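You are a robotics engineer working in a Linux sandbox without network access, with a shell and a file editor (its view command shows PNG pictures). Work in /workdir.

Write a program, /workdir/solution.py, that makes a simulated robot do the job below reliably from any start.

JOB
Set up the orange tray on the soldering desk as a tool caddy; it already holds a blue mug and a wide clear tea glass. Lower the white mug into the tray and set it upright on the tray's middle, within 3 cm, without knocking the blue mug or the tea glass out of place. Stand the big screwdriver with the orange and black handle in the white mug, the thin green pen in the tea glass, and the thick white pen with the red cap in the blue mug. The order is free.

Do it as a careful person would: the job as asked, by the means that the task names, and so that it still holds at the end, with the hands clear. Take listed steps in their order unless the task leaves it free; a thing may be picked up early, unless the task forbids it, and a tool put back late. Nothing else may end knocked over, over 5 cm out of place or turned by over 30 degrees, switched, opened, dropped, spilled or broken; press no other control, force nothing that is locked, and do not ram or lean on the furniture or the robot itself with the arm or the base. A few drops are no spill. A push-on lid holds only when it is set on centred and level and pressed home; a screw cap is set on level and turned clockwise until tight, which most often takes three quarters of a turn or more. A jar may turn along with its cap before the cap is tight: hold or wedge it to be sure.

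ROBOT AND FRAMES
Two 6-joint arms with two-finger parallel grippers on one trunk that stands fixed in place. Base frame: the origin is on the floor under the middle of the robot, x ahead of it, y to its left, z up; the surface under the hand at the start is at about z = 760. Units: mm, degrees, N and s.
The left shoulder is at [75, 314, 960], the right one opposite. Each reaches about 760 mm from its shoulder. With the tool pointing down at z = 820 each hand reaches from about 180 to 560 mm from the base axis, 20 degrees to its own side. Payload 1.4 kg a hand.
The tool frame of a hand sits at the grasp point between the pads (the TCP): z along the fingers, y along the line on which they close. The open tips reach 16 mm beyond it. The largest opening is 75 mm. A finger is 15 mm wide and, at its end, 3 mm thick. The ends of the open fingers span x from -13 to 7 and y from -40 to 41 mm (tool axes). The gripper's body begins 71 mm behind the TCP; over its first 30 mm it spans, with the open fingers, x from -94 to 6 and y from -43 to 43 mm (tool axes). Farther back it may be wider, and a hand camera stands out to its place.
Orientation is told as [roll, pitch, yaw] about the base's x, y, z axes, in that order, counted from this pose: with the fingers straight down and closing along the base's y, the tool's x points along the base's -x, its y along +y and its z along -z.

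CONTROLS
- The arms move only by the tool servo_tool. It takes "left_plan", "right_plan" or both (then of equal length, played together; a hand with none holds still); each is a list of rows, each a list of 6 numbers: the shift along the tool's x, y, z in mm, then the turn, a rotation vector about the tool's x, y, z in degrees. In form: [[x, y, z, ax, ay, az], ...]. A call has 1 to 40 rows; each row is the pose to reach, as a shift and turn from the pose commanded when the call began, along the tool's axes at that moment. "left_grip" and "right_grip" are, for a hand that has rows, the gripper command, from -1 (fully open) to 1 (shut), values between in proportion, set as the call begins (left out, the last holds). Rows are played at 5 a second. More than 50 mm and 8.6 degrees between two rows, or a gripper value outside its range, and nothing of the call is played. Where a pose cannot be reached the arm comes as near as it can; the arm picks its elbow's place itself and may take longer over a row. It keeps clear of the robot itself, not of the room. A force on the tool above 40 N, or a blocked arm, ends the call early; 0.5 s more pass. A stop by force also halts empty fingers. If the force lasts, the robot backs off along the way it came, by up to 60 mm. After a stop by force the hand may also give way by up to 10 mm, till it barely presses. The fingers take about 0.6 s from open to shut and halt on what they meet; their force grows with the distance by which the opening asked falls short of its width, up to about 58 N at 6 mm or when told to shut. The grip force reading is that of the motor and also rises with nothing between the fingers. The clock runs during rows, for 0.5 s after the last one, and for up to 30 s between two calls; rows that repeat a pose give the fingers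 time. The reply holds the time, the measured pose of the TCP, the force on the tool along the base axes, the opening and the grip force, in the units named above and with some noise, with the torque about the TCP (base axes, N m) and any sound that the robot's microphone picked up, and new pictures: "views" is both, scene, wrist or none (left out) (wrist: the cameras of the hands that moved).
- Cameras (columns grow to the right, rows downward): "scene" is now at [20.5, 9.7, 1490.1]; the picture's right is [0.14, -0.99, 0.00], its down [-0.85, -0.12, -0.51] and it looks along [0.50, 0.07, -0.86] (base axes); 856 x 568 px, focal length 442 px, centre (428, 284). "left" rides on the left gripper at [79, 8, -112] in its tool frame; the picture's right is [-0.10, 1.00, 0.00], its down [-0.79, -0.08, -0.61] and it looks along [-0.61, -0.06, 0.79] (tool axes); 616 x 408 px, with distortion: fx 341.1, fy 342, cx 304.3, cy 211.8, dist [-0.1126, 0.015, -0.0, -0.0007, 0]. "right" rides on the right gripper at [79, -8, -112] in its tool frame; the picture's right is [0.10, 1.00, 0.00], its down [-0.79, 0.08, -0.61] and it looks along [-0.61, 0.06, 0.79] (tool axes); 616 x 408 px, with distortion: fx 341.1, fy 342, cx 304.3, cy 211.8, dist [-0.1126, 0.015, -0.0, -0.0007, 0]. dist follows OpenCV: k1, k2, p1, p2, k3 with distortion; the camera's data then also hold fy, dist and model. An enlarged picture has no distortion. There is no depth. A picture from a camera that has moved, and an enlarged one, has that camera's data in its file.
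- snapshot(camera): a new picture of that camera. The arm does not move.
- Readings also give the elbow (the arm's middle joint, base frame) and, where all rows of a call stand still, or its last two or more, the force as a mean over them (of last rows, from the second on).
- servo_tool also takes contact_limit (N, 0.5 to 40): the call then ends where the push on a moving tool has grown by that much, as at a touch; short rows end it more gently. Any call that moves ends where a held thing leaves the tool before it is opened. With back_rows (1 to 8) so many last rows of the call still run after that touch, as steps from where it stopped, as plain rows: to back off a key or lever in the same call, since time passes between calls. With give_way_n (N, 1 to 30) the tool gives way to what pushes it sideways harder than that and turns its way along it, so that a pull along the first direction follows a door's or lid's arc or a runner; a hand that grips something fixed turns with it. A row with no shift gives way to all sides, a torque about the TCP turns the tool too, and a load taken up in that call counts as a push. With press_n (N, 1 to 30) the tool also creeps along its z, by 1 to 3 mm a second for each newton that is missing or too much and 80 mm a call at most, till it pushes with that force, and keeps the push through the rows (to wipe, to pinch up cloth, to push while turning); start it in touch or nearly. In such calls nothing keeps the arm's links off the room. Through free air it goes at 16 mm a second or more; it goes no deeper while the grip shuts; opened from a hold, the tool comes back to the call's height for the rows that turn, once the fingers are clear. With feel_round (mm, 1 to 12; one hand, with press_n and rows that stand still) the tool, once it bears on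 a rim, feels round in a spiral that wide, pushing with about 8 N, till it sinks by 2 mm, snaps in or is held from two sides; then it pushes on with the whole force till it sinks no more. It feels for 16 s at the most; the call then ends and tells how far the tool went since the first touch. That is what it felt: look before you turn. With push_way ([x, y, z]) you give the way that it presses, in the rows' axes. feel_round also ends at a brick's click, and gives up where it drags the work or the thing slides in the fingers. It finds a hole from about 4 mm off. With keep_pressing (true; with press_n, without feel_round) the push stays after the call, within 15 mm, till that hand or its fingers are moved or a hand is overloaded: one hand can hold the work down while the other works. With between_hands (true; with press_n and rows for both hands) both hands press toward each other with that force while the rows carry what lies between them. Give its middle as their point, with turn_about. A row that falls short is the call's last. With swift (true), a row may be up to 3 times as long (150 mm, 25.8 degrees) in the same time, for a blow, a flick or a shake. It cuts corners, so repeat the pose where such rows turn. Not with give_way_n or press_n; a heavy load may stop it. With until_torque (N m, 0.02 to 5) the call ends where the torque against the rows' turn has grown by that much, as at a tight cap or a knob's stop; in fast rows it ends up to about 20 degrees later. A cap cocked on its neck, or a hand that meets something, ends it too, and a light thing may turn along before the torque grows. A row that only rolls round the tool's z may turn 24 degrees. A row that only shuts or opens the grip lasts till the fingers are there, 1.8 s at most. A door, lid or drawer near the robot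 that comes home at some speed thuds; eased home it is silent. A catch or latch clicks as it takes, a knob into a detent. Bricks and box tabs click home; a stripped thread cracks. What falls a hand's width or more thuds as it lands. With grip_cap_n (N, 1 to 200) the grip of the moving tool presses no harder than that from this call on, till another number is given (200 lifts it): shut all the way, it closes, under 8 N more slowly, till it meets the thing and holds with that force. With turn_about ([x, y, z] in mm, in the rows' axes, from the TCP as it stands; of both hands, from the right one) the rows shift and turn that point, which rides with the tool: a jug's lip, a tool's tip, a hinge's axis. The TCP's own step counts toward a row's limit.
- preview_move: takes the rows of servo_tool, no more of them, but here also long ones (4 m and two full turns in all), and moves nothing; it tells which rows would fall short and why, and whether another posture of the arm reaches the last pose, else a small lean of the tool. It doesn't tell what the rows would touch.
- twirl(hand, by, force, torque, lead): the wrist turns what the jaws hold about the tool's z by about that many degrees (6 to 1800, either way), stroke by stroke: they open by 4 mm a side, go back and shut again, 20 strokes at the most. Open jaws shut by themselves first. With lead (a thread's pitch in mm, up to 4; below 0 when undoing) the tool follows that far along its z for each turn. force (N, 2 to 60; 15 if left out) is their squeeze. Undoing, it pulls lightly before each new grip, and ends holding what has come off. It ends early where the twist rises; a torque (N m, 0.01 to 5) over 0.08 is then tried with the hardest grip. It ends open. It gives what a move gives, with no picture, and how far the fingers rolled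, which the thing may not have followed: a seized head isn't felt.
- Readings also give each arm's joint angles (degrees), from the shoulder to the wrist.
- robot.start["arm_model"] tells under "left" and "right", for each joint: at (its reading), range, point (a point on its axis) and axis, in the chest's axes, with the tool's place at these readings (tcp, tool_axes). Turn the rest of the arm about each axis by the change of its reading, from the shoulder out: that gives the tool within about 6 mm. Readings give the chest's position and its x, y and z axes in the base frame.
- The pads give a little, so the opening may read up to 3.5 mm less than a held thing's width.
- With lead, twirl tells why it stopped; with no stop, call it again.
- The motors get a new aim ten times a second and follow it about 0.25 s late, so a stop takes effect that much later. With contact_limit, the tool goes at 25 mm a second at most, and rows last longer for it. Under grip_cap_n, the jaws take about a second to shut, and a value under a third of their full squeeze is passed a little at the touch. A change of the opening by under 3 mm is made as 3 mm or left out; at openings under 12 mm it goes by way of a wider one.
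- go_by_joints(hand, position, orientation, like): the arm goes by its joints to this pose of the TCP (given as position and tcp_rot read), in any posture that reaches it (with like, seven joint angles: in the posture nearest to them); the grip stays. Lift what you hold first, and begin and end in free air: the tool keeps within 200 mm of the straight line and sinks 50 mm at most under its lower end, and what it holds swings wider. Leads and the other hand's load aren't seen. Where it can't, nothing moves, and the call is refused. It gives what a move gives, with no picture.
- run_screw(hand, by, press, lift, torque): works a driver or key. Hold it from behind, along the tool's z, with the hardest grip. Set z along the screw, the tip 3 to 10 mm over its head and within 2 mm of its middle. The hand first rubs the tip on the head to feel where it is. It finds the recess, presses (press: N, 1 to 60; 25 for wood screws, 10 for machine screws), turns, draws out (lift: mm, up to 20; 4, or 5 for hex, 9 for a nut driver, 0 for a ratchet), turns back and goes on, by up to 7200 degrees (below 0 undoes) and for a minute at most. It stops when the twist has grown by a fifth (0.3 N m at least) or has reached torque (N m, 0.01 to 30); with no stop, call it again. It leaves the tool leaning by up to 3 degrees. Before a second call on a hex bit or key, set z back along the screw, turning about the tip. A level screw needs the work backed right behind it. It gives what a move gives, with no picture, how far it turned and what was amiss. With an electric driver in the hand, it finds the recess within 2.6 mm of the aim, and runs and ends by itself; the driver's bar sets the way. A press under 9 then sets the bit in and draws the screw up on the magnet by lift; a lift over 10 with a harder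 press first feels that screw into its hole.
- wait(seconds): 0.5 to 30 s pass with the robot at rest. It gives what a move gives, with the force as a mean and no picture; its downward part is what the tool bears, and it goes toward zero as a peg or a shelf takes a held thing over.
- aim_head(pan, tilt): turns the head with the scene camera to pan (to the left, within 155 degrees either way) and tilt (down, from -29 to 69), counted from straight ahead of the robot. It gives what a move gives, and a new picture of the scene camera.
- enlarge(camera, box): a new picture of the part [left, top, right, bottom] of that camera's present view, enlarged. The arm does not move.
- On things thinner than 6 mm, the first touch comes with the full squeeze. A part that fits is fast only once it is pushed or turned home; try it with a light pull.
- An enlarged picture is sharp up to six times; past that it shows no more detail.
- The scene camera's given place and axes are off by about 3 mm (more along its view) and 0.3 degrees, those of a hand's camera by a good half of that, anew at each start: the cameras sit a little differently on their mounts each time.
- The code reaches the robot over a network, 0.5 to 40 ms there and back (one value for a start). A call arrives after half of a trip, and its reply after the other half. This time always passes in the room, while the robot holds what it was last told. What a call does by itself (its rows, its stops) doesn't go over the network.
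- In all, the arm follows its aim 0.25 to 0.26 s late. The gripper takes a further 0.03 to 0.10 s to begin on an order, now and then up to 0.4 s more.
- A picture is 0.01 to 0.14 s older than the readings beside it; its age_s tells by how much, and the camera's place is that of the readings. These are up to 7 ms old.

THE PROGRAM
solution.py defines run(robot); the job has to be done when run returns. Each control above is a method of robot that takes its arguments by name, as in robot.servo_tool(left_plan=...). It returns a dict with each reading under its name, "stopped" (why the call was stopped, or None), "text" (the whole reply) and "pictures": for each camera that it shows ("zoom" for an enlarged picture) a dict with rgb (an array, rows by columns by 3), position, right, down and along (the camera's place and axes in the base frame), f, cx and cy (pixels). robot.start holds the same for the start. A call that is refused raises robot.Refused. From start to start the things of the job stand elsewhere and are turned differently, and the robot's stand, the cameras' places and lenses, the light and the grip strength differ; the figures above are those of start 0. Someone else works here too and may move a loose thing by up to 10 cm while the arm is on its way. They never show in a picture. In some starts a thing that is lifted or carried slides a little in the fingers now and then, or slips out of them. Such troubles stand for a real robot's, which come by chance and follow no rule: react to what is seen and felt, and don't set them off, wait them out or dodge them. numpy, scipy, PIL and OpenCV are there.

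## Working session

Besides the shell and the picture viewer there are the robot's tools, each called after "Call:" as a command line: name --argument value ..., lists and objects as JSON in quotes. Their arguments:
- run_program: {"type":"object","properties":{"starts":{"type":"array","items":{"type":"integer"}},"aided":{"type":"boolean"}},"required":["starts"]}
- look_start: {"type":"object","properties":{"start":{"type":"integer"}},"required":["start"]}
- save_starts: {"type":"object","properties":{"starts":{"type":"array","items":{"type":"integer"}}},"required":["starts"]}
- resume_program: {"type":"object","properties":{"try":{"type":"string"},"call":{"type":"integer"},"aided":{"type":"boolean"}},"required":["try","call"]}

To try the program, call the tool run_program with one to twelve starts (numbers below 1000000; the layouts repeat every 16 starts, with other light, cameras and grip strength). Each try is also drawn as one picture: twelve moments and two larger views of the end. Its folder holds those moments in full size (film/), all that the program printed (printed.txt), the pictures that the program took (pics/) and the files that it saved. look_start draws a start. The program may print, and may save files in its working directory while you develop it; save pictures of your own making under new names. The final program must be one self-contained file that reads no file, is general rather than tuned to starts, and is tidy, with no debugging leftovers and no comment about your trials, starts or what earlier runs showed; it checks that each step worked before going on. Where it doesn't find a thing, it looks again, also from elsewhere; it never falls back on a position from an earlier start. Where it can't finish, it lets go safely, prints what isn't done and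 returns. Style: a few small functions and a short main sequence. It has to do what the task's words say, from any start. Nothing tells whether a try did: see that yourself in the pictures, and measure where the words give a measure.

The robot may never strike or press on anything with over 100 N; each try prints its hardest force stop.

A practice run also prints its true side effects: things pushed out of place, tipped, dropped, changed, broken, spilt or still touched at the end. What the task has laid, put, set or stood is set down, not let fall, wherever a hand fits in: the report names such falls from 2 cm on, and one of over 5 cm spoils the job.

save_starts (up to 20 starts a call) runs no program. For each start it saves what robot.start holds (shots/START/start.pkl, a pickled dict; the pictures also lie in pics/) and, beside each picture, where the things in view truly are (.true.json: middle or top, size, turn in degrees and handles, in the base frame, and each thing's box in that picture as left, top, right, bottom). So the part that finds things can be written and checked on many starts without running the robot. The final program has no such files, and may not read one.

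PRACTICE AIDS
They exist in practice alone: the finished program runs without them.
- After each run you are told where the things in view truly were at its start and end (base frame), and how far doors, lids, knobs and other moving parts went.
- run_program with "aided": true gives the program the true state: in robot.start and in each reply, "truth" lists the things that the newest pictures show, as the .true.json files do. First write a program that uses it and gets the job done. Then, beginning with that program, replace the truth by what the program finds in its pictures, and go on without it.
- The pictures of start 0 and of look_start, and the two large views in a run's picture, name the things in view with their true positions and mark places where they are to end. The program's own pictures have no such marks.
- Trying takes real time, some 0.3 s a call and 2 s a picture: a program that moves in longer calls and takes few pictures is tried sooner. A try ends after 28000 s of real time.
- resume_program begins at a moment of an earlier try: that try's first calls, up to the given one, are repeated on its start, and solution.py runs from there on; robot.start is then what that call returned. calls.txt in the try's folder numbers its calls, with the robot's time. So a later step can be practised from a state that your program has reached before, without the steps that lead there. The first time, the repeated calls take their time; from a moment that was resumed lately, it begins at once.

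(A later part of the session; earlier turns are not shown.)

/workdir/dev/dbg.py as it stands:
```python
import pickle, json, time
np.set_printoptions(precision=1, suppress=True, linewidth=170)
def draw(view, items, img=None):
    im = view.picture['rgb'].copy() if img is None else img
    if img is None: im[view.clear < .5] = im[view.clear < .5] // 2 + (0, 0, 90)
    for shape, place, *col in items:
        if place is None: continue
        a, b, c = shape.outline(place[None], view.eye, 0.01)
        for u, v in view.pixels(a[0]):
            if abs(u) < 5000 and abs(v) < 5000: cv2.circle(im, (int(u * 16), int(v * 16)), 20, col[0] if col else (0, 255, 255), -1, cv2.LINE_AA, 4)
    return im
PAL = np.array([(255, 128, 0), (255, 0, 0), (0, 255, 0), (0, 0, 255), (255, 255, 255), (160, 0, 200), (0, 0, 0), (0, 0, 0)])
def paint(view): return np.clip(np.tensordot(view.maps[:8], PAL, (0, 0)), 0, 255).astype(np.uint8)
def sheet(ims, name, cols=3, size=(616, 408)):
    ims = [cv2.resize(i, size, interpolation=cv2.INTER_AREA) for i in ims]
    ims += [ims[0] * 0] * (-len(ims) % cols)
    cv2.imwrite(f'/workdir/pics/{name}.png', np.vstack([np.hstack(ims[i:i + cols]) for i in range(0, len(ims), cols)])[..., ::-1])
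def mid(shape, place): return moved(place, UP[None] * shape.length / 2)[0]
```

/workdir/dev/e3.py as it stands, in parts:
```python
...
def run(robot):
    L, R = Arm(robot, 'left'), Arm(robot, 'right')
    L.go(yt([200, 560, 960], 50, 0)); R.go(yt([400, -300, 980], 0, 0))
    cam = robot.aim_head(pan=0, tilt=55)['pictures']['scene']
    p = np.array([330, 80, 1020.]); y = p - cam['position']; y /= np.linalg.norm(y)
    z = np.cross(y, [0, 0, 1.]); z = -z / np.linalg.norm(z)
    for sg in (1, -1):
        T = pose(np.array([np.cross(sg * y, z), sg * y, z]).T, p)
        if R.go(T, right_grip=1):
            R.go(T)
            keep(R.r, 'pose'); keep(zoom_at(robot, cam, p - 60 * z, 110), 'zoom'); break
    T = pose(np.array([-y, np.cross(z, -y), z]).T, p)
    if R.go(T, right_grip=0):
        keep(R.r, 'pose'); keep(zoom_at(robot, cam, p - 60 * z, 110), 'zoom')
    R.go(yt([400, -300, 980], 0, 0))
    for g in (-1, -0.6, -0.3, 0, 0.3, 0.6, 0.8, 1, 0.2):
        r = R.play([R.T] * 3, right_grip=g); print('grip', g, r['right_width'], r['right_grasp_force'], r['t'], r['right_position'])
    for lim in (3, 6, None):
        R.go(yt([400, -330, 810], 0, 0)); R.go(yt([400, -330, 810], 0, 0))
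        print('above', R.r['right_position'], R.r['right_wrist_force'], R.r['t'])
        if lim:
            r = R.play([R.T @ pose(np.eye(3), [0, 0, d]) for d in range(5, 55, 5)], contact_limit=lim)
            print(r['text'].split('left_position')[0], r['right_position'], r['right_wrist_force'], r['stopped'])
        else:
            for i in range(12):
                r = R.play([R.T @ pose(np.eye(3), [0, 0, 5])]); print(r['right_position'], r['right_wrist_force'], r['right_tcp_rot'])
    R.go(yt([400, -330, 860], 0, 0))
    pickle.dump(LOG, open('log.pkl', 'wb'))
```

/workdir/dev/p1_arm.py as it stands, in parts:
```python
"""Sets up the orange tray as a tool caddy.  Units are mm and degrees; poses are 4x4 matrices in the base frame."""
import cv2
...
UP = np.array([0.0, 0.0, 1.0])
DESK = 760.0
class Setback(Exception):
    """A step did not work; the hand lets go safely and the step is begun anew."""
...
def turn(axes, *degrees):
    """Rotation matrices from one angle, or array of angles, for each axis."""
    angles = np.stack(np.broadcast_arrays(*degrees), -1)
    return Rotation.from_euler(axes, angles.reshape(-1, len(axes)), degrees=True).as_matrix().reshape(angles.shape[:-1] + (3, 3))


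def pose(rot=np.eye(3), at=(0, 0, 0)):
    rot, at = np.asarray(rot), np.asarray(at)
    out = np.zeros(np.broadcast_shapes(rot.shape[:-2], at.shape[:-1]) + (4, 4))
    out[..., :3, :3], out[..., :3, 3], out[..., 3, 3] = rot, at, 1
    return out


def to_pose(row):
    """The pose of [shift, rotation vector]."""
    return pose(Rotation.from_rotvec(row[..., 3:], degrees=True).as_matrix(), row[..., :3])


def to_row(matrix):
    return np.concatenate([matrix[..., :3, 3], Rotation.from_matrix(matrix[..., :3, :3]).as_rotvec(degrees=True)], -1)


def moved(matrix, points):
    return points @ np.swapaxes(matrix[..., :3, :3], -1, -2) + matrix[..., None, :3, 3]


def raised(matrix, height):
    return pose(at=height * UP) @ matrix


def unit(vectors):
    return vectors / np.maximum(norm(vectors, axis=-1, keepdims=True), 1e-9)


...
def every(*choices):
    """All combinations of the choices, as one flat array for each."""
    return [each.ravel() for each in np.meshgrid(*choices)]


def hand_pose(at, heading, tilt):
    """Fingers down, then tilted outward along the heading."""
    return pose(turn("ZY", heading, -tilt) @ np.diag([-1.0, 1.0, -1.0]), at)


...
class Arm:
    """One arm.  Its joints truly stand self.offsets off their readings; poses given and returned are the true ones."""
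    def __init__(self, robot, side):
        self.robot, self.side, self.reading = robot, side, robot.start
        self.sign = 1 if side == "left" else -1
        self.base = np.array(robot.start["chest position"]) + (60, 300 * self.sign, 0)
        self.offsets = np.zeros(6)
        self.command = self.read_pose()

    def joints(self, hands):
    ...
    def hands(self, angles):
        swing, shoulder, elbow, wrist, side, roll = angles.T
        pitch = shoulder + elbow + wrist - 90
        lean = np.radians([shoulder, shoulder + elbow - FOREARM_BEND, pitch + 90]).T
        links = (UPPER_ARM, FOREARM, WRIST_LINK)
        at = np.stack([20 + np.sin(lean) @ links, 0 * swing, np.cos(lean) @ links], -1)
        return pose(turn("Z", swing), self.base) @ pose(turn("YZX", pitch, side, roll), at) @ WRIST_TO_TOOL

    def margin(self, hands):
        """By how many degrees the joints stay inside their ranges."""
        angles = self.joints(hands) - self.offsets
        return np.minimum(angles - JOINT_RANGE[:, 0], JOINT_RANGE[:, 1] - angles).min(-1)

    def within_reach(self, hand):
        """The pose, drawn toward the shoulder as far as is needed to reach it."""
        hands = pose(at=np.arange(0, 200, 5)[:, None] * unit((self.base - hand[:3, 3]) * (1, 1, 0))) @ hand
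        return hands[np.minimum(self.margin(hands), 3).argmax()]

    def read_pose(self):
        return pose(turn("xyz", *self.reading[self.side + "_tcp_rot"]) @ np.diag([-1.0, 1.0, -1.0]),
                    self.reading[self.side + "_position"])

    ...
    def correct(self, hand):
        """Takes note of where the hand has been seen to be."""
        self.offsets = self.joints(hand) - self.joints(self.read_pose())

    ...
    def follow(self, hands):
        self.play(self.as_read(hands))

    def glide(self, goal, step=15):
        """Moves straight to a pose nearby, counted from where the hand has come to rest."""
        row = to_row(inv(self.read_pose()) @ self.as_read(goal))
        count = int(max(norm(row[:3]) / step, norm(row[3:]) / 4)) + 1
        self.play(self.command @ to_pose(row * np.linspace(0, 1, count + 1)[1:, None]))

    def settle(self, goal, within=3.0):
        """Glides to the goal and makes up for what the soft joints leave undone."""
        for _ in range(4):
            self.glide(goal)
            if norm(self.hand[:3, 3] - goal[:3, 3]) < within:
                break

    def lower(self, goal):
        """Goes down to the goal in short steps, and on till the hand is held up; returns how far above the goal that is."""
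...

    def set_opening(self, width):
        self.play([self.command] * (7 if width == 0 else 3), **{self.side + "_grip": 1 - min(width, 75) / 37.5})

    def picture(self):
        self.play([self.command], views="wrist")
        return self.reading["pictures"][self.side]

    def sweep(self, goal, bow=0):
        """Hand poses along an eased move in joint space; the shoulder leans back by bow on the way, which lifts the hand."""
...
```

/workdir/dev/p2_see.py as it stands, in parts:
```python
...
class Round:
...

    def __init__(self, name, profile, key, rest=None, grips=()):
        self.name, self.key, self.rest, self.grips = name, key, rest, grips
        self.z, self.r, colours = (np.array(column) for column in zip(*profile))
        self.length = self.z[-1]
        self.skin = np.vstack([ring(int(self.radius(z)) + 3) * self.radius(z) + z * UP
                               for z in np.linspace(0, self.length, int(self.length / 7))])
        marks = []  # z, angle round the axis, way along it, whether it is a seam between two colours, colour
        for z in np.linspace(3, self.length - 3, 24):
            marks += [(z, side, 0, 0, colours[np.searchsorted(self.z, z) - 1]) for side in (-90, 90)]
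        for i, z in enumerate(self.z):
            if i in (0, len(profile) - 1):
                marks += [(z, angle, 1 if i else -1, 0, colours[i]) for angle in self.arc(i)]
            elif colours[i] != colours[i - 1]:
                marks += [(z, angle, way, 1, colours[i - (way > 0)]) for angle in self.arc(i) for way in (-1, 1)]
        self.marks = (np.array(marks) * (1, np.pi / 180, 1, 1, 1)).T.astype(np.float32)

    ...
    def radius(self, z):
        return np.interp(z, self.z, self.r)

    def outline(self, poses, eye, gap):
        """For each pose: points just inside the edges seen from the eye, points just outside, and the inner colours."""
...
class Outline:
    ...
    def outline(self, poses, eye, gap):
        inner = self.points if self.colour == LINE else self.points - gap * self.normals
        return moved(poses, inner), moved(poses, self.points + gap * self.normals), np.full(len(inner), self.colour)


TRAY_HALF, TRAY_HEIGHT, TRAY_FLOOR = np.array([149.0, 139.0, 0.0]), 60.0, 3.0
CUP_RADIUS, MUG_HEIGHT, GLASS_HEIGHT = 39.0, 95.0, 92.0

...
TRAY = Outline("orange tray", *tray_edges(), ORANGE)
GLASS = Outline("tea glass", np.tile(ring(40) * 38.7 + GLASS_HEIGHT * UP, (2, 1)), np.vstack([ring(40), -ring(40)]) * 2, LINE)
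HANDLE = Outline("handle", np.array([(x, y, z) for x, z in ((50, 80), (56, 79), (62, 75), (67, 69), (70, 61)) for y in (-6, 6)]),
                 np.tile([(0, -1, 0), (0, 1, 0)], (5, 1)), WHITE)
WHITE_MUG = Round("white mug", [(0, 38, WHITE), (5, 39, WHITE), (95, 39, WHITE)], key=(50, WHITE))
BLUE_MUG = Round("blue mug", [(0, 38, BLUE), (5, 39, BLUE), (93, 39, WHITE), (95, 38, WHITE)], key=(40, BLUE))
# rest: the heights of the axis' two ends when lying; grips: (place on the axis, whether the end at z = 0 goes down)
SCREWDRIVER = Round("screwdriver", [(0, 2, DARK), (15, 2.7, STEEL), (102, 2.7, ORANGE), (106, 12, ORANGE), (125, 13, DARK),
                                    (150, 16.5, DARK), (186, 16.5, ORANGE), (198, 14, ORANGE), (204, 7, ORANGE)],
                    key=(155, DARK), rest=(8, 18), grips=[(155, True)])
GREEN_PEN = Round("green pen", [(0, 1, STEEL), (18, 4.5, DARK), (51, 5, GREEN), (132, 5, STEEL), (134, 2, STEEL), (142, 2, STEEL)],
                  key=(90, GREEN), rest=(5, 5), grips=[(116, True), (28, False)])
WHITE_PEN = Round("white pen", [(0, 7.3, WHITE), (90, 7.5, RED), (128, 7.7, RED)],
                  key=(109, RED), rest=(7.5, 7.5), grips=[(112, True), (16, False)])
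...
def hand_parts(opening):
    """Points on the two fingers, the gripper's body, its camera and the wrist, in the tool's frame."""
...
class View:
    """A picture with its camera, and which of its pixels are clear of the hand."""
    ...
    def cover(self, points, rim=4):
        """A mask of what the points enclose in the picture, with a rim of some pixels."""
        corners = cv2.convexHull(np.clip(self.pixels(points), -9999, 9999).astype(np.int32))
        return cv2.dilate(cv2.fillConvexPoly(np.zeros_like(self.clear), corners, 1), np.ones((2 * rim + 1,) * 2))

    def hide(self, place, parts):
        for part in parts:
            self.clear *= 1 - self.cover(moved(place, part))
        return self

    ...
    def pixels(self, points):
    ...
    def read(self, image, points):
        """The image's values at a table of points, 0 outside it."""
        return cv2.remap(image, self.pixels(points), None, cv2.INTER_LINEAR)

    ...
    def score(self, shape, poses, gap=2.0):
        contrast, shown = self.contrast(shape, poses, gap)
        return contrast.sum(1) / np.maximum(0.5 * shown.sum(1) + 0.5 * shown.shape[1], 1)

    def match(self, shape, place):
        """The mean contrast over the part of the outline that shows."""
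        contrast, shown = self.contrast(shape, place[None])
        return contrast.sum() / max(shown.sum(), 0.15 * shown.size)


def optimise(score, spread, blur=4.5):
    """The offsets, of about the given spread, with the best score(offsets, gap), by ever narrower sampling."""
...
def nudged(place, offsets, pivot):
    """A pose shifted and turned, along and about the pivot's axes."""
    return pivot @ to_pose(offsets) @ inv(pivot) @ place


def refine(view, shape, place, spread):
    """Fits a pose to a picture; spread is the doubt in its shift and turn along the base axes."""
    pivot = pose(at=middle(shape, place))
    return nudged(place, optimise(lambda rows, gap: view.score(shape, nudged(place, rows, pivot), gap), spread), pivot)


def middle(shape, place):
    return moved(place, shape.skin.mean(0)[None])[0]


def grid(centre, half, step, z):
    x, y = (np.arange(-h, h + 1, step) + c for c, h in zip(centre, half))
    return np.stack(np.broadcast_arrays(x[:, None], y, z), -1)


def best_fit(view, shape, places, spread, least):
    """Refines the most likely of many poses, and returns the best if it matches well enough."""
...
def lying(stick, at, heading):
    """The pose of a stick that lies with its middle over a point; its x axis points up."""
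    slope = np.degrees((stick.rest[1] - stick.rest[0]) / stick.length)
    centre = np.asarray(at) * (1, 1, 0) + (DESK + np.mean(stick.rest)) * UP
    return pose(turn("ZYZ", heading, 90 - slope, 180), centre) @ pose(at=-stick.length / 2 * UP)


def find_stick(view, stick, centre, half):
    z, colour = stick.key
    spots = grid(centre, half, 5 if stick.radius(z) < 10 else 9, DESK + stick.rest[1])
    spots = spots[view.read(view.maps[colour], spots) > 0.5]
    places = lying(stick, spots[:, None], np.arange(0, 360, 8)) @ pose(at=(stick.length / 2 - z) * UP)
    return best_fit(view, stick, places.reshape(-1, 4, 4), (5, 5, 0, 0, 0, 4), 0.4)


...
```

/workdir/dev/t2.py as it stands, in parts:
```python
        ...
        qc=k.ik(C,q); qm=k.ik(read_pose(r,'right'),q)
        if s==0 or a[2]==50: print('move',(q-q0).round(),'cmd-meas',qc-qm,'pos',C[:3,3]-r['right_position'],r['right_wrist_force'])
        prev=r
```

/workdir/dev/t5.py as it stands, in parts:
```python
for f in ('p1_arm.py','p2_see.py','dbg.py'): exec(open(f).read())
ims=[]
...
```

```bash
cd /workdir/dev; python - <<'E'
s=open('p2_see.py').read()
i=s.index("def find_stick")
s=s[:i]+'''def standing(stick, cup, tip_down, azimuth, lean, spin):
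    """Poses of a stick that stands in a cup and crosses its axis at half depth."""
    upright = pose(turn("ZYZ", azimuth, lean, spin))
    upright[:, :3, 3] = cup[:3, 3] + CUP_FLOOR * UP - 45 * upright[:, :3, 2] / upright[:, 2:3, 2] * (1, 1, 0)
    return upright if tip_down else upright @ pose(turn("X", 180), stick.length * UP)


def find_lying(view, stick, centre, half):
    z, colour = stick.key
    spots = grid(centre, half, 4 if stick.radius(z) < 10 else 8, DESK + stick.rest[1])
    spots = spots[view.read(view.maps[colour], spots) > 0.5]
    places = lying(stick, spots[:, None], np.arange(0, 360, 8)) @ pose(at=(stick.length / 2 - z) * UP)
    return best_fit(view, stick, places.reshape(-1, 4, 4), (5, 5, 0, 0, 0, 4), 0.42)


def find_mug(view, mug, centre, half, others):
    z, colour = mug.key
    spots = grid(centre, half, 5, DESK)
    spots = spots[view.read(view.maps[colour], spots + z * UP) > 0.4]
    for other in others:
        spots = spots[norm(spots - other[:3, 3], axis=1) > 70]
    return best_fit(view, mug, pose(at=spots + 2 * UP), (4, 4, 0, 0, 0, 0), 0.3)


def turn_to_handle(view, mug):
    """The mug's pose with x toward its handle.  A handle that does not stand out faces the camera."""
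    places = mug @ pose(turn("Z", np.arange(0, 360, 4)))
    scores = view.score(HANDLE, places, 3.0)
    return places[scores.argmax() if scores.max() > 0.15 else (places[:, :3, 0] @ (view.eye - mug[:3, 3])).argmax()]


def find_tray(view):
    spots = grid((550, 0), (250, 450), 10, DESK)
    filled = cv2.blur(view.read(view.maps[ORANGE], spots + 30 * UP), (27, 29))
    places = pose(turn("Z", np.arange(-44, 45, 8)), spots.reshape(-1, 3)[np.argsort(-filled.ravel())[:80], None])
    return best_fit(view, TRAY, places.reshape(-1, 4, 4), (8, 8, 0, 0, 0, 4), 0.2)


def find_glass(view, tray):
    spots = moved(tray, grid((0, 0), TRAY_HALF[:2] - 30, 2, TRAY_FLOOR)).reshape(-1, 3)
    return best_fit(view, GLASS, pose(at=spots), (1.5, 1.5, 0, 0, 0, 0), 0.25)


def find_clutter(view, places):
    """Points that other things may take up: each column on the desk, as far up as it hides the bare desk."""
    bare = cv2.morphologyEx(view.maps[BARE], cv2.MORPH_CLOSE, np.ones((3, 3)))
    known = np.max([bare] + [view.cover(moved(place, shape.skin), 3) for shape, place in places.items()], axis=0)
    columns = grid((550, 0), (300, 750), 8, DESK).reshape(-1, 1, 3) + np.arange(0, 116, 8)[:, None] * UP
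    desk = columns[view.read(bare, columns[:, :1])[:, 0] > 0.5, 0]
    columns = columns[columns[:, 0, 0] > np.percentile(desk[:, 0], 3) + 15]
    taken = np.cumprod(view.read(1 - known, columns) > 0.5, axis=1) > 0
    return columns[:, 1:][taken[:, 1:]]
'''
s=s.replace("CUP_RADIUS, MUG_HEIGHT, GLASS_HEIGHT = 39.0, 95.0, 92.0","CUP_FLOOR, MUG_HEIGHT, GLASS_HEIGHT = 6.0, 95.0, 92.0")
s=s.replace('''BLUE_MUG = Round''','''WHITE_MUG.skin = np.vstack([WHITE_MUG.skin, np.stack(every((50, 62, 75), (-5, 5), (25, 50, 78)), -1)])
BLUE_MUG = Round''')
open('p2_see.py','w').write(s)
E
cat > p3_plan.py <<'E'


# ---------------------------------------------------------------- planning

def spread_for(shape):
    """How wide the fingers open round a thing."""
    return 30 if shape is WHITE_MUG else 2 * shape.r.max() + 25


def rim_grips():
    """Hand poses in the mug's frame that pinch its wall, away from the handle, and what speaks against each."""
    azimuth, tilt, way = every(np.arange(60, 301, 10), (10, 20, 30, 40), (-90, 90))
    return pose(turn("Z", azimuth)) @ hand_pose((37, 0, MUG_HEIGHT - 10), way, tilt), np.abs(tilt - 22) / 5


def stick_grips(stick, z):
    """Hand poses in a lying stick's frame that hold it at z with the fingertips on the desk, and what speaks against each."""
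    pitch, side, way = every(np.arange(-30, 31, 6), np.arange(-24, 25, 4), (0, 180))
    height = np.interp(z, (0, stick.length), stick.rest)
    bite = (height - (spread_for(stick) / 2 + 3) * np.abs(np.sin(np.radians(side)))) / np.cos(np.radians(side))
    depth = bite / np.cos(np.radians(pitch)) - 6 * np.abs(np.tan(np.radians(pitch)))
    grips = pose(turn("ZYZY", side, -90, way, pitch), z * UP) @ pose(at=(depth - 16)[:, None] * UP)
    fit = bite > 0.4 * height
    return grips[fit], (8 * (1 - bite / height) + np.abs(pitch) / 30)[fit]


class Room:
    """What stands on the desk, as points."""

    def __init__(self, clutter, places):
        self.tree = cKDTree(np.vstack([clutter] + [moved(place, shape.skin) for shape, place in places.items()]))

    def clearance(self, poses, points):
        return np.minimum(self.tree.query(moved(poses, points), distance_upper_bound=30)[0].min(-1), 30)

    def comfort(self, arm, hands, opening):
        """For each hand pose, the lesser of its room to the joints' limits and its room to the things and the desk."""
        comfort = np.minimum(3 * arm.margin(hands), 30)
        reached, parts = comfort > 0, hand_parts(opening)
        above_desk = moved(hands[reached], np.vstack(parts[2:]))[..., 2].min(-1) - DESK
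        comfort[reached] = np.min([comfort[reached], self.clearance(hands[reached], np.vstack(parts)), above_desk], axis=0)
        return comfort


def worth(comfort):
    """Little room counts heavily against a pose, and none rules it out."""
    return np.where(comfort > 2, 12 * np.log(np.maximum(comfort, 2) / 30), -np.inf)


class Goals:
    """Poses that a thing may end in, the poses from which it is lowered to them, and what speaks against each."""

    def __init__(self, ends, entries, costs):
        self.ends, self.entries, self.costs = ends, entries, costs

    def rate(self, arm, room, shape, grip):
        opening = 16 if shape is WHITE_MUG else spread_for(shape) - 10
        comfort = np.minimum(room.comfort(arm, self.ends @ grip, opening), 3 * arm.margin(raised(self.entries, 25) @ grip))
        return worth(comfort) - self.costs


def goals_in_tray(room, tray):
    yaw = np.add(*every((0, 180), np.arange(-40, 41, 8)))
    ends = tray @ pose(turn("Z", yaw)) @ pose(at=(-8, 0, TRAY_FLOOR))
    return Goals(ends, raised(ends, MUG_HEIGHT + 15), -worth(room.clearance(ends, WHITE_MUG.skin[WHITE_MUG.skin[:, 2] > 10])))


def goals_in_cup(stick, cup, tip_down):
    """The stick leans as far as it safely can, so that it has little way to go when it is let go."""
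    azimuth, lean, spin = every(np.arange(-30, 91, 15), np.arange(0, stick.lean + 1, 5), np.arange(0, 360, 15))
    ends = standing(stick, cup, tip_down, azimuth, lean, spin)
    foot = moved(ends, UP[None] * (0 if tip_down else stick.length))[:, 0]
    return Goals(ends, pose(at=cup[:3, 3] + (MUG_HEIGHT + 15) * UP - foot) @ ends, (stick.lean - lean) / 5)


def goals_on_desk(arm, room, stick):
    """Free places where a stick lies across the arm's reach, the way it is best taken up."""
    reach, swing, across = every((380, 420, 460), np.arange(-30, 51, 8), (-110, -90, -70, 70, 90, 110))
    ends = lying(stick, arm.base + turn("Z", swing)[:, :, 0] * reach[:, None], swing + across)
    return Goals(ends, raised(ends, 30), -worth(room.clearance(ends, stick.skin[::5]) - 15))


def choose_grip(arm, room, shape, place, grips, costs, goals):
    """The merit of the best grip that suits both where the thing is and where it goes, and that grip."""
    merits = worth(room.comfort(arm, place @ grips, spread_for(shape))) - costs
    best = (-np.inf, None)
    for i in np.argsort(-merits):
        if merits[i] > best[0]:
            merit = merits[i] + goals.rate(arm, room, shape, grips[i]).max()
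            best = max(best, (merit, grips[i]), key=lambda each: each[0])
    return best
E
python - <<'E'
s=open('/workdir/dev/p2_see.py').read()
s=s.replace("rest=None, grips=()):\n        self.name, self.key, self.rest, self.grips = name, key, rest, grips","rest=None, grips=(), lean=20):\n        self.name, self.key, self.rest, self.grips, self.lean = name, key, rest, grips, lean")
s=s.replace("grips=[(155, True)])","grips=[(155, True)], lean=25)")
open('/workdir/dev/p2_see.py','w').write(s)
E
cat > t9.py <<'E'
for f in ('p1_arm.py','p2_see.py','p3_plan.py','dbg.py'): exec(open(f).read())
for s in range(16):
    st=pickle.load(open(f'../shots/{s}/start.pkl','rb')); t0=time.time()
    class R: start=st
    L,Rr=Arm(R,'left'),Arm(R,'right')
    TT=json.load(open(f'../shots/{s}/pics/000_scene.true.json'))['things']; T={}
    for t in TT: T.setdefault(t['name'],t)
    c=np.array(T['dispatch tray']['top'])-(0,0,3)
    P={TRAY:pose(at=c),BLUE_MUG:pose(at=c+(0,97,3)),GLASS:pose(at=c+(9,-99,3))}
    m=[t for t in TT if t['name']=='mug' and t['centre'][2]<809]
    if m: P[WHITE_MUG]=pose(at=np.array(m[0]['centre'])*(1,1,0)+(-18,0,760))
    for sh,n in ((SCREWDRIVER,'cross screwdriver'),(GREEN_PEN,'pen'),(WHITE_PEN,'flux pen')):
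        if n in T: P[sh]=lying(sh,T[n]['centre'],T[n]['yaw']+(0 if sh is WHITE_PEN else 180))
    cl=np.stack(every(c[0]+np.arange(230,300,8),c[1]-np.arange(300,620,8),np.arange(760,870,8)),-1)
    room=lambda sh: Room(cl,{k:v for k,v in P.items() if k is not sh})
    def show(arm,sh,rm,res,goals):
        if res[1] is None: return 'NONE'
        h=P[sh]@res[1]; k=goals.rate(arm,rm,sh,res[1]).argmax(); e=goals.ends[k]@res[1]
        return f'{res[0]:.0f} pick{rm.comfort(arm,h[None],spread_for(sh))[0]:.0f}/{np.degrees(np.arccos(-h[2,2])):.0f} put{rm.comfort(arm,e[None],spread_for(sh)-10)[0]:.0f}/{np.degrees(np.arccos(-e[2,2])):.0f} c{goals.costs[k]:.0f}'
    out=[str(s)]
    if m:
        rm=room(WHITE_MUG); g=goals_in_tray(rm,P[TRAY]); out.append('mug '+show(L,WHITE_MUG,rm,choose_grip(L,rm,WHITE_MUG,P[WHITE_MUG],*rim_grips(),g),g))
    P[WHITE_MUG]=pose(at=c+(-8,0,3))
    for sh,cup in ((WHITE_PEN,BLUE_MUG),(GREEN_PEN,GLASS),(SCREWDRIVER,WHITE_MUG)):
        if sh not in P: out.append('?'); continue
        rm=room(sh); o=[]
        for z,td in sh.grips:
            g=goals_in_cup(sh,P[cup],td); o.append(show(Rr,sh,rm,choose_grip(Rr,rm,sh,P[sh],*stick_grips(sh,z),g),g))
        out.append(sh.name[:3]+' '+' , '.join(o))
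    print(' | '.join(out),round(time.time()-t0),flush=True)
E
export OPENBLAS_NUM_THREADS=1; time timeout 550 python t9.py
```

```text
Traceback (most recent call last):
  File "/workdir/dev/t9.py", line 28, in <module>
    g=goals_in_cup(sh,P[cup],td); o.append(show(Rr,sh,rm,choose_grip(Rr,rm,sh,P[sh],*stick_grips(sh,z),g),g))
                                                                                     ~~~~~~~~~~~^^^^^^
  File "<string>", line 22, in stick_grips
  File "<string>", line 21, in turn
  File "scipy/spatial/transform/_rotation.pyx", line 1413, in scipy.spatial.transform._rotation.Rotation.from_euler
ValueError: Expected axis specification to be a non-empty string of upto 3 characters, got ZYZY

real	0m0.633s
user	0m0.577s
sys	0m0.046s
```

```bash
cd /workdir/dev; sed -i 's/pose(turn("ZYZY", side, -90, way, pitch), z \* UP)/pose(turn("ZY", side, -90) @ turn("ZY", way, pitch), z * UP)/' p3_plan.py; export OPENBLAS_NUM_THREADS=1; time timeout 550 python t9.py
```

```text
0 | mug -5 pick30/20 put30/20 c5 | whi -7 pick30/6 put22/79 c3 , -23 pick14/18 put11/88 c0 | gre -3 pick30/12 put28/68 c2 , -9 pick20/18 put30/67 c3 | scr -32 pick24/9 put3/94 c0 3
1 | mug -8 pick30/40 put30/40 c5 | whi -7 pick30/12 put23/73 c3 , -7 pick30/12 put23/73 c3 | gre -3 pick30/0 put27/80 c2 , -28 pick4/24 put28/56 c2 | scr -3 pick30/12 put30/66 c0 2
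2 | mug -6 pick30/30 put30/30 c5 | whi -7 pick30/12 put23/73 c3 , -9 pick29/6 put18/86 c2 | gre -18 pick13/18 put19/88 c0 , -18 pick24/24 put14/61 c3 | scr NONE 3
3 | mug -6 pick30/30 put30/30 c5 | whi -17 pick13/6 put22/79 c3 , -25 pick15/20 put11/88 c0 | gre -14 pick14/12 put23/87 c1 , -14 pick17/18 put17/88 c0 | scr -0 pick30/3 put30/63 c0 2
4 | mug -5 pick30/20 put30/20 c5 | whi -9 pick28/6 put18/86 c2 , NONE | gre -24 pick11/20 put18/88 c0 , -4 pick30/12 put30/73 c3 | scr -4 pick22/9 put30/72 c0 2
5 | mug -6 pick30/30 put30/30 c5 | whi -7 pick30/12 put23/73 c3 , -7 pick30/12 put23/73 c3 | gre -6 pick30/18 put19/88 c0 , -4 pick30/12 put30/73 c3 | scr -1 pick30/21 put30/83 c0 3
6 | mug -5 pick30/20 put30/20 c5 | whi -12 pick19/6 put22/79 c3 , -8 pick28/24 put23/61 c3 | gre -7 pick21/30 put30/50 c2 , -7 pick22/12 put30/73 c3 | scr -0 pick30/9 put30/72 c0 4
7 | mug -5 pick30/20 put30/20 c5 | whi -7 pick30/12 put23/73 c3 , -11 pick23/0 put19/80 c2 | gre -27 pick29/7 put4/78 c0 , -6 pick24/12 put30/73 c3 | scr -2 pick30/15 put30/77 c0 4
8 | mug -5 pick30/20 put30/20 c5 | whi -7 pick30/12 put23/73 c3 , -9 pick30/12 put15/87 c1 | gre -4 pick28/0 put27/80 c2 , -4 pick30/12 put30/73 c3 | scr -5 pick30/16 put30/57 c2 3
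9 | mug -5 pick30/20 put30/20 c5 | whi -11 pick21/12 put23/73 c3 , -17 pick15/6 put18/86 c2 | gre -18 pick18/20 put18/88 c0 , -16 pick11/0 put26/80 c2 | scr 0 pick30/3 put30/66 c0 3
10 | mug -8 pick30/40 put30/40 c5 | whi -8 pick28/6 put22/79 c3 , -16 pick22/18 put11/88 c0 | gre -3 pick30/0 put27/80 c2 , -7 pick30/30 put21/40 c0 | scr -4 pick30/29 put30/89 c0 2
11 | mug -8 pick30/40 put30/40 c5 | whi -7 pick30/12 put23/73 c3 , -7 pick30/12 put23/73 c3 | gre -25 pick6/18 put19/88 c0 , -4 pick28/12 put30/73 c3 | scr -7 pick25/22 put30/78 c0 3
12 | mug -5 pick30/20 put30/20 c5 | whi -22 pick16/18 put11/88 c0 , -7 pick30/12 put23/73 c3 | gre -16 pick20/31 put23/50 c2 , -23 pick30/24 put5/94 c0 | scr -0 pick30/9 put30/72 c0 2
13 | mug -5 pick30/20 put30/20 c5 | whi -7 pick30/12 put23/73 c3 , -7 pick30/12 put23/73 c3 | gre -11 pick15/30 put30/50 c2 , -6 pick25/0 put26/80 c2 | scr -5 pick20/9 put30/72 c0 4
14 | mug -6 pick30/30 put30/30 c5 | whi -8 pick30/0 put19/80 c2 , -22 pick30/24 put8/61 c3 | gre -4 pick28/0 put27/80 c2 , -21 pick9/12 put21/87 c1 | scr -4 pick30/21 put26/51 c2 2
15 | mug -6 pick30/30 put30/30 c5 | whi -7 pick30/12 put23/73 c3 , -28 pick7/12 put15/87 c1 | gre -5 pick30/12 put23/87 c1 , -4 pick30/12 put30/73 c3 | scr -1 pick30/5 put30/65 c0 3
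real	0m46.139s
user	0m45.311s
sys	0m0.148s
```

```bash
cd /workdir/dev; df -h /workdir | tail -1; cat > p4_job.py <<'E'


# ---------------------------------------------------------------- the job

CUPS = {WHITE_PEN: BLUE_MUG, GREEN_PEN: GLASS, SCREWDRIVER: WHITE_MUG}


def first(results):
    return next((each for each in results if each is not None), None)


class Job:
    def __init__(self, robot):
        self.robot, self.left, self.right = robot, Arm(robot, "left"), Arm(robot, "right")
        self.places, self.clutter, self.done = {}, np.zeros((0, 3)), set()
        self.held = self.grip = self.scene = None

    def room(self, without=None):
        return Room(self.clutter, {shape: place for shape, place in self.places.items() if shape is not without})

    # ---- looking

    def zoom(self, centre, half):
        u, v = self.scene.pixels(np.array([centre]))[0]
        size = half * self.scene.picture["f"] / norm(centre - self.scene.eye)
        rows, columns = self.scene.clear.shape
        box = np.clip([u - 1.5 * size, v - size, u + 1.5 * size, v + size], 0, (columns, rows) * 2)
        return View(self.robot.enlarge(camera="scene", box=box.astype(int).tolist())["pictures"]["zoom"])

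    def wrist_view(self, arm):
        view = View(arm.picture())
        view.camera = arm.hand @ inv(arm.read_pose()) @ view.camera
        return view.hide(arm.hand, hand_parts(arm.opening)[:3])

    def survey(self):
        """Finds the things anew with the head's camera."""
        self.scene = View(self.robot.aim_head(pan=0, tilt=55)["pictures"]["scene"])
        tray = find_tray(self.scene)
        if tray is None:
            raise Setback("the tray is not to be seen")
        centre = tray[:3, 3]
        near, left, right = self.zoom(centre + 40 * UP, 180), self.zoom(centre + (0, 300, 0), 210), self.zoom(centre - (0, 340, 0), 210)
        found = {TRAY: refine(near, TRAY, tray, (3, 3, 0, 0, 0, 1)), GLASS: find_glass(near, tray),
                 BLUE_MUG: find_mug(near, BLUE_MUG, centre, (130, 130), [])}
        cups = [found[cup] for cup in (GLASS, BLUE_MUG) if found[cup] is not None]
        for view, spot, half in ((near, centre, (120, 120)), (left, centre + (0, 350, 0), (180, 200))):
            if (mug := find_mug(view, WHITE_MUG, spot, half, cups)) is not None:
                found[WHITE_MUG] = turn_to_handle(view, mug)
                break
        for stick in CUPS:
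            found[stick] = first(find_lying(view, stick, centre - (0, 200, 0), (200, 300)) for view in (right, near))
        self.places = {shape: place for shape, place in found.items() if place is not None}
        self.clutter = find_clutter(self.scene, self.places)

    def calibrate(self, arm):
        """Learns where the hand truly is from how its camera sees the tray."""
        centre = self.places[TRAY][:3, 3]
        x, y, _ = outward = unit((centre - arm.base) * (1, 1, 0))
        self.travel(arm, arm.within_reach(hand_pose(centre - 130 * outward + 260 * UP, np.degrees(np.arctan2(y, x)), 22)))
        view, hand = self.wrist_view(arm), arm.hand
        marks = {shape: self.places[shape] for shape in (TRAY, GLASS, BLUE_MUG)}
        rows = optimise(lambda rows, gap: sum(view.score(shape, nudged(place, rows, hand), gap) for shape, place in marks.items()),
                        (8, 8, 8, 2.5, 2.5, 2.5), blur=14)
        arm.correct(hand @ inv(to_pose(rows)))

    def sight(self, arm, shape, doubt):
        """Finds a thing with the hand's camera; it stands where it was surveyed, so any shift is the hand's error."""
        view, place = self.wrist_view(arm), self.places[shape]
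        seen = refine(view, shape, place, doubt, blur=2 * doubt[0])
        shift = middle(shape, place) - middle(shape, seen)
        if view.match(shape, seen) < 0.25 or norm(shift) > 25:
            raise Setback(f"the {shape.name} is no longer where it was")
        arm.correct(pose(at=shift) @ arm.hand)
        self.places[shape] = pose(at=shift) @ seen

    def check_hold(self, arm):
        """Finds how the thing sits in the fingers and where the hand is, with the hand's camera and the head's."""
        shape, hand, place = self.held, arm.hand, arm.hand @ inv(self.grip)
        wrist, scene = self.wrist_view(arm), self.zoom(middle(shape, place), 130).hide(hand, hand_parts(arm.opening))

        def score(rows, gap):
            places = nudged(place, rows[:, :6], hand)
            return wrist.score(shape, places, gap) + scene.score(shape, pose(at=rows[:, 6:]) @ places, 1.5 * gap)

        rows = optimise(score, (7, 1.5, 3, 1.5, 5, 1.5, 4, 4, 8), blur=7)
        self.grip = inv(nudged(place, rows[:6], hand)) @ hand
        arm.correct(pose(at=rows[6:]) @ hand)

    # ---- moving

    def travel(self, arm, goal):
        """Goes by the arch that keeps clearest of everything on the desk."""
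        room, points = self.room(self.held), np.vstack(hand_parts(arm.opening))
        if self.held:
            points = np.vstack([points, moved(inv(self.grip), self.held.skin[::3])])

        def cost(bow):
            path = arm.sweep(goal, bow)
            clear = np.min([room.clearance(path, points), moved(path, points)[..., 2].min(1) - DESK, 15 * arm.margin(path)], axis=0)
            return ((30 - clear) ** 2).sum() + 5 * bow

        arm.follow(arm.sweep(goal, min(range(0, 36, 4), key=cost)))

    def park(self, arm):
        goal = hand_pose((200, 560 * arm.sign, 960), 50 * arm.sign, 0)
        if self.places:
            self.travel(arm, goal)
        else:
            arm.glide(arm.within_reach(raised(arm.hand, 70)))
            arm.follow(arm.sweep(goal, 5))

    def take(self, arm, shape, grip):
        arm.set_opening(spread_for(shape))
        hand = self.places[shape] @ grip
        aside = -45 * hand[:3, 0] * (-1, -1, 0) if shape is WHITE_MUG else (middle(shape, self.places[shape]) - hand[:3, 3]) * (1, 1, 0)
        self.travel(arm, arm.within_reach(pose(at=aside + 90 * UP) @ hand))
        yaw = 0 if shape is WHITE_MUG else 3
        self.sight(arm, shape, (7, 7, 6, 0, 0, yaw))
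        arm.settle(arm.within_reach(raised(self.places[shape] @ grip, 55)), within=6)
        self.sight(arm, shape, (3, 3, 1.5, 0, 0, yaw / 2))
        hand = self.places[shape] @ grip
        if shape is WHITE_MUG:
            arm.settle(raised(hand, 35))
            arm.settle(hand)
        elif arm.lower(hand) > 12:
            raise Setback(f"the fingers met something above the {shape.name}")
        arm.set_opening(0)
        if arm.opening < 1.5:
            raise Setback(f"the fingers missed the {shape.name}")
        self.held, self.grip = shape, grip
        arm.follow(np.array([arm.within_reach(raised(hand, height)) for height in np.arange(5, 125 if shape is WHITE_MUG else 60, 10)]))

    def put(self, arm, goals):
        shape, room = self.held, self.room(self.held)
        best = goals.rate(arm, room, shape, self.grip).argmax()
        self.travel(arm, raised(goals.entries[best], 25) @ self.grip)
        self.check_hold(arm)
        arm.settle(goals.entries[best] @ self.grip)
        self.check_hold(arm)
        arm.settle(goals.entries[best] @ self.grip)
        if (height := arm.lower(goals.ends[best] @ self.grip)) > 15:
            raise Setback(f"the {shape.name} was held up {height:.0f} mm too high")
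        self.places[shape] = goals.ends[best]
        self.let_go(arm)

    def let_go(self, arm):
        shape, self.held = self.held, None
        arm.set_opening(arm.opening + 14)
        hand = arm.hand
        way = UP if shape is WHITE_MUG else unit(0.3 * UP - hand[:3, 2])
        arm.follow(np.array([arm.within_reach(pose(at=way * each) @ hand) for each in range(5, 75, 8)]))

    # ---- the steps

    def set_mug(self):
        room = self.room(WHITE_MUG)
        goals = goals_in_tray(room, self.places[TRAY])
        merit, grip = choose_grip(self.left, room, WHITE_MUG, self.places[WHITE_MUG], *rim_grips(), goals)
        if grip is None:
            raise Setback("no grip on the white mug reaches the tray")
        self.take(self.left, WHITE_MUG, grip)
        self.put(self.left, goals)

    def stand(self, stick):
        arm, room, place, plans = self.right, self.room(stick), self.places[stick], []
        for z, tip_down in stick.grips:
            goals = goals_in_cup(stick, self.places[CUPS[stick]], tip_down)
            plans.append((*choose_grip(arm, room, stick, place, *stick_grips(stick, z), goals), goals))
        merit, grip, goals = max(plans, key=lambda plan: plan[0])
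        if merit < -25:
            goals = goals_on_desk(arm, room, stick)
            merit, grip = choose_grip(arm, room, stick, place, *stick_grips(stick, stick.key[0]), goals)
        if grip is None:
            raise Setback(f"no grip on the {stick.name} can be reached")
        self.take(arm, stick, grip)
        self.put(arm, goals)


def run(robot):
    job = Job(robot)
    for arm in (job.left, job.right):
        job.park(arm)
    job.survey()
    job.calibrate(job.left)
    job.set_mug()
    job.park(job.left)
    job.calibrate(job.right)
    job.park(job.right)
    for stick in CUPS:
        job.survey()
        job.stand(stick)
        job.park(job.right)
    job.survey()
E
python - <<'E'
s=open('p2_see.py').read()
s=s.replace("def refine(view, shape, place, spread):","def refine(view, shape, place, spread, blur=4.5):").replace("nudged(place, rows, pivot), gap), spread), pivot)","nudged(place, rows, pivot), gap), spread, blur), pivot)")
open('p2_see.py','w').write(s)
E
cat > spy.py <<'E'


# ======== DEV ONLY ========
import pickle, time, traceback, sys
np.set_printoptions(precision=1, suppress=True, linewidth=200)
LOG, SHOTS, STATE = [], [], {'n': 0, 'truth': None, 't': 0}
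class Spy:
    def __init__(s, r): s._r = r; s.start = r.start; s.Refused = r.Refused
    def __getattr__(s, k):
        def call(**a):
            rep = getattr(s._r, k)(**a); STATE['n'] += 1; STATE['t'] = rep.get('t', STATE['t'])
            if rep.get('truth'): STATE['truth'] = rep['truth']
            for w in ('sound', 'heard', 'sounds'):
                if rep.get(w): say('SOUND', rep[w])
            if rep.get('stopped'): say('STOPPED', rep['stopped'])
            LOG.append((k, a, {x: y for x, y in rep.items() if x != 'pictures'}))
            return rep
        return call
def say(*a): print(f"[{STATE['n']} t{STATE['t']:.0f}]", *a)
def overlay(tag, view, items):
    im = view.picture['rgb'].copy()
    im[view.clear < .5] = im[view.clear < .5] // 4 * 3 + np.uint8((0, 0, 50))
    for shape, place, *col in items:
        if place is None: continue
        for u, v in view.pixels(shape.outline(place[None], view.eye, 0.01)[0][0]):
            if abs(u) < 5000 and abs(v) < 5000: cv2.circle(im, (int(u * 16), int(v * 16)), 22, col[0] if col else (0, 255, 255), -1, cv2.LINE_AA, 4)
    im = cv2.resize(im, (616, 408), interpolation=cv2.INTER_AREA)
    cv2.putText(im, f"{STATE['n']} {tag}", (4, 16), 0, .55, (0, 0, 0), 3); cv2.putText(im, f"{STATE['n']} {tag}", (4, 16), 0, .55, (255, 255, 0), 1)
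    SHOTS.append(im)
VIEWS, CASES = [], []
def pack(v): return dict(picture={k: (cv2.imencode('.png', x)[1] if k == 'rgb' else x) for k, x in v.picture.items()}, camera=v.camera, clear=np.packbits(v.clear > .5))
def wrap(cls, name, after, before=None):
    f = getattr(cls, name)
    def g(self, *a, **k):
        n = len(VIEWS); pre = before(self, *a, **k) if before else None; r = None; ok = False
        try:
            r = f(self, *a, **k); ok = True
            return r
        finally:
            try: after(self, pre, r if ok else 'FAILED', VIEWS[n:], *a, **k)
            except Exception: traceback.print_exc(file=sys.stdout)
    setattr(cls, name, g)
_vi = View.__init__
def _init(self, *a, **k): _vi(self, *a, **k); VIEWS.append(self); [setattr(v, 'maps', None) for v in VIEWS[:-12] if v.picture['rgb'].shape[1] < 800 or len(VIEWS) > 60 and v in VIEWS[:-40]]
View.__init__ = _init
NAMES = {'orange tray': 'dispatch tray', 'tea glass': 'tea glass', 'screwdriver': 'cross screwdriver', 'green pen': 'pen', 'white pen': 'flux pen', 'white mug': 'mug', 'blue mug': 'mug'}
def case(kind, views, **k): CASES.append(dict(kind=kind, n=STATE['n'], views=[pack(v) for v in views], truth=STATE['truth'], **k))
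def named(P): return {s.name: p for s, p in P.items()}
def a_survey(j, pre, r, V, *a, **k):
    case('survey', V, places=named(j.places), clutter=j.clutter)
    say('survey', r if r is not None else '', ' | '.join(f"{s.name} {middle(s, p).round(0)} {np.degrees(np.arctan2(*(p[1::-1, 2] if s in CUPS else p[1::-1, 0]))):.0f} m{max(v.match(s, p) for v in V):.2f}" for s, p in j.places.items()))
    for v in V[1:]:
        overlay('survey', v, list(j.places.items()) + ([(HANDLE, j.places[WHITE_MUG])] if WHITE_MUG in j.places else []))
wrap(Job, 'survey', a_survey)
def a_cal(j, pre, r, V, arm):
    say('calibrate', arm.side, arm.offsets, 'err', arm.hand[:3, 3] - arm.read_pose()[:3, 3])
    v = V[-1]; case('calibrate', V, places=named(j.places), side=arm.side, read=arm.read_pose(), hand=arm.hand)
    cam = v.camera; v.camera = arm.hand @ inv(arm.read_pose()) @ pose(np.array([v.picture[k] for k in ('right', 'down', 'along')]).T, v.picture['position'])
    say('   matches', [f'{v.match(s, j.places[s]):.2f}' for s in (TRAY, GLASS, BLUE_MUG)]); overlay('calibrate', v, list(j.places.items()))
wrap(Job, 'calibrate', a_cal)
def recam(v, arm): v.camera = arm.hand @ inv(arm.read_pose()) @ pose(np.array([v.picture[k] for k in ('right', 'down', 'along')]).T, v.picture['position'])
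def a_sight(j, pre, r, V, arm, shape, *a, **k):
    v = V[-1]; case('sight', V, shape=shape.name, before=pre[1], after=j.places.get(shape), hand0=pre[0], hand=arm.hand, args=a, opening=arm.opening)
    recam(v, arm)
    say('sight', shape.name, r if r is not None else '', 'hand moved', arm.hand[:3, 3] - pre[0][:3, 3], 'turn', to_row(j.places[shape] @ inv(pre[1]))[3:], f'm{v.match(shape, j.places[shape]):.2f}', 'off', arm.offsets)
    overlay('sight', v, [(shape, j.places[shape])])
wrap(Job, 'sight', a_sight, lambda j, arm, shape, *a, **k: (arm.hand, j.places[shape]))
def a_hold(j, pre, r, V, arm, *a, **k):
    shape = pre[2]; case('hold', V, shape=shape.name, hand0=pre[0], grip0=pre[1], hand=arm.hand, grip=j.grip, opening=arm.opening, places=named(j.places))
    recam(V[0], arm); place = arm.hand @ inv(j.grip)
    say('hold', shape.name, r if r is not None else '', 'in hand', to_row(inv(j.grip) @ pre[1]), 'hand moved', arm.hand[:3, 3] - pre[0][:3, 3], [f'{v.match(shape, place):.2f}' for v in V], 'w', arm.opening, 'mid', middle(shape, place))
    for t in STATE['truth'] or []:
        if t['name'] == NAMES[shape.name] and 'centre' in t and t['centre'][2] > 815: say('      truth', t['centre'])
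    for v in V: overlay('hold', v, [(shape, place)])
wrap(Job, 'check_hold', a_hold, lambda j, arm, *a, **k: (arm.hand, j.grip, j.held))
def a_lower(arm, pre, r, V, goal, *a, **k):
    say('lower ->', r, 'off', arm.hand[:3, 3] - goal[:3, 3], 'rot', to_row(inv(goal) @ arm.hand)[3:], 'z', [(round(l[2][arm.side + '_position'][2], 1), round(l[2][arm.side + '_wrist_force'][2])) for l in LOG[pre:]])
wrap(Arm, 'lower', a_lower, lambda *a, **k: len(LOG))
wrap(Arm, 'set_opening', lambda arm, pre, r, V, w: say('opening', round(w), '->', arm.opening, arm.reading[arm.side + '_grasp_force']))
wrap(Arm, 'settle', lambda arm, pre, r, V, goal, *a, **k: say('settle', len(LOG) - pre, arm.hand[:3, 3] - goal[:3, 3]), lambda *a, **k: len(LOG))
wrap(Job, 'take', lambda *a, **k: None, lambda j, arm, shape, grip: say('TAKE', shape.name, 'joints', arm.joints(j.places[shape] @ grip), 'grip', grip[:3, 3], grip[:3, 2].round(2) * 100))
wrap(Job, 'let_go', lambda *a, **k: None, lambda j, arm: say('LET GO joints', arm.joints(arm.hand), arm.hand[:3, 3]))
_run = run
def run(robot):
    t0 = time.process_time()
    try: _run(Spy(robot))
    except Exception: traceback.print_exc(file=sys.stdout)
    say('cpu', round(time.process_time() - t0))
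    pickle.dump((LOG, CASES), open('log.pkl', 'wb'))
    for i in range(0, len(SHOTS), 9):
        ims = SHOTS[i:i + 9]; ims += [ims[0] * 0] * (-len(ims) % 3)
        cv2.imwrite(f'sheet{i // 9}.jpg', np.vstack([np.hstack(ims[k:k + 3]) for k in range(0, len(ims), 3)])[..., ::-1])
E
cat > build.sh <<'E'
#!/bin/bash
# build.sh [dev]
cd /workdir/dev; cat p1_arm.py p2_see.py p3_plan.py p4_job.py > ../solution.py
[ "$1" = dev ] && cat spy.py >> ../solution.py
python -c "exec(open('/workdir/solution.py').read())" && wc -l ../solution.py
E
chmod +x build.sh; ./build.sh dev
```

```text
/dev/vda        252G  1.7G   80G   3% /
851 ../solution.py
```

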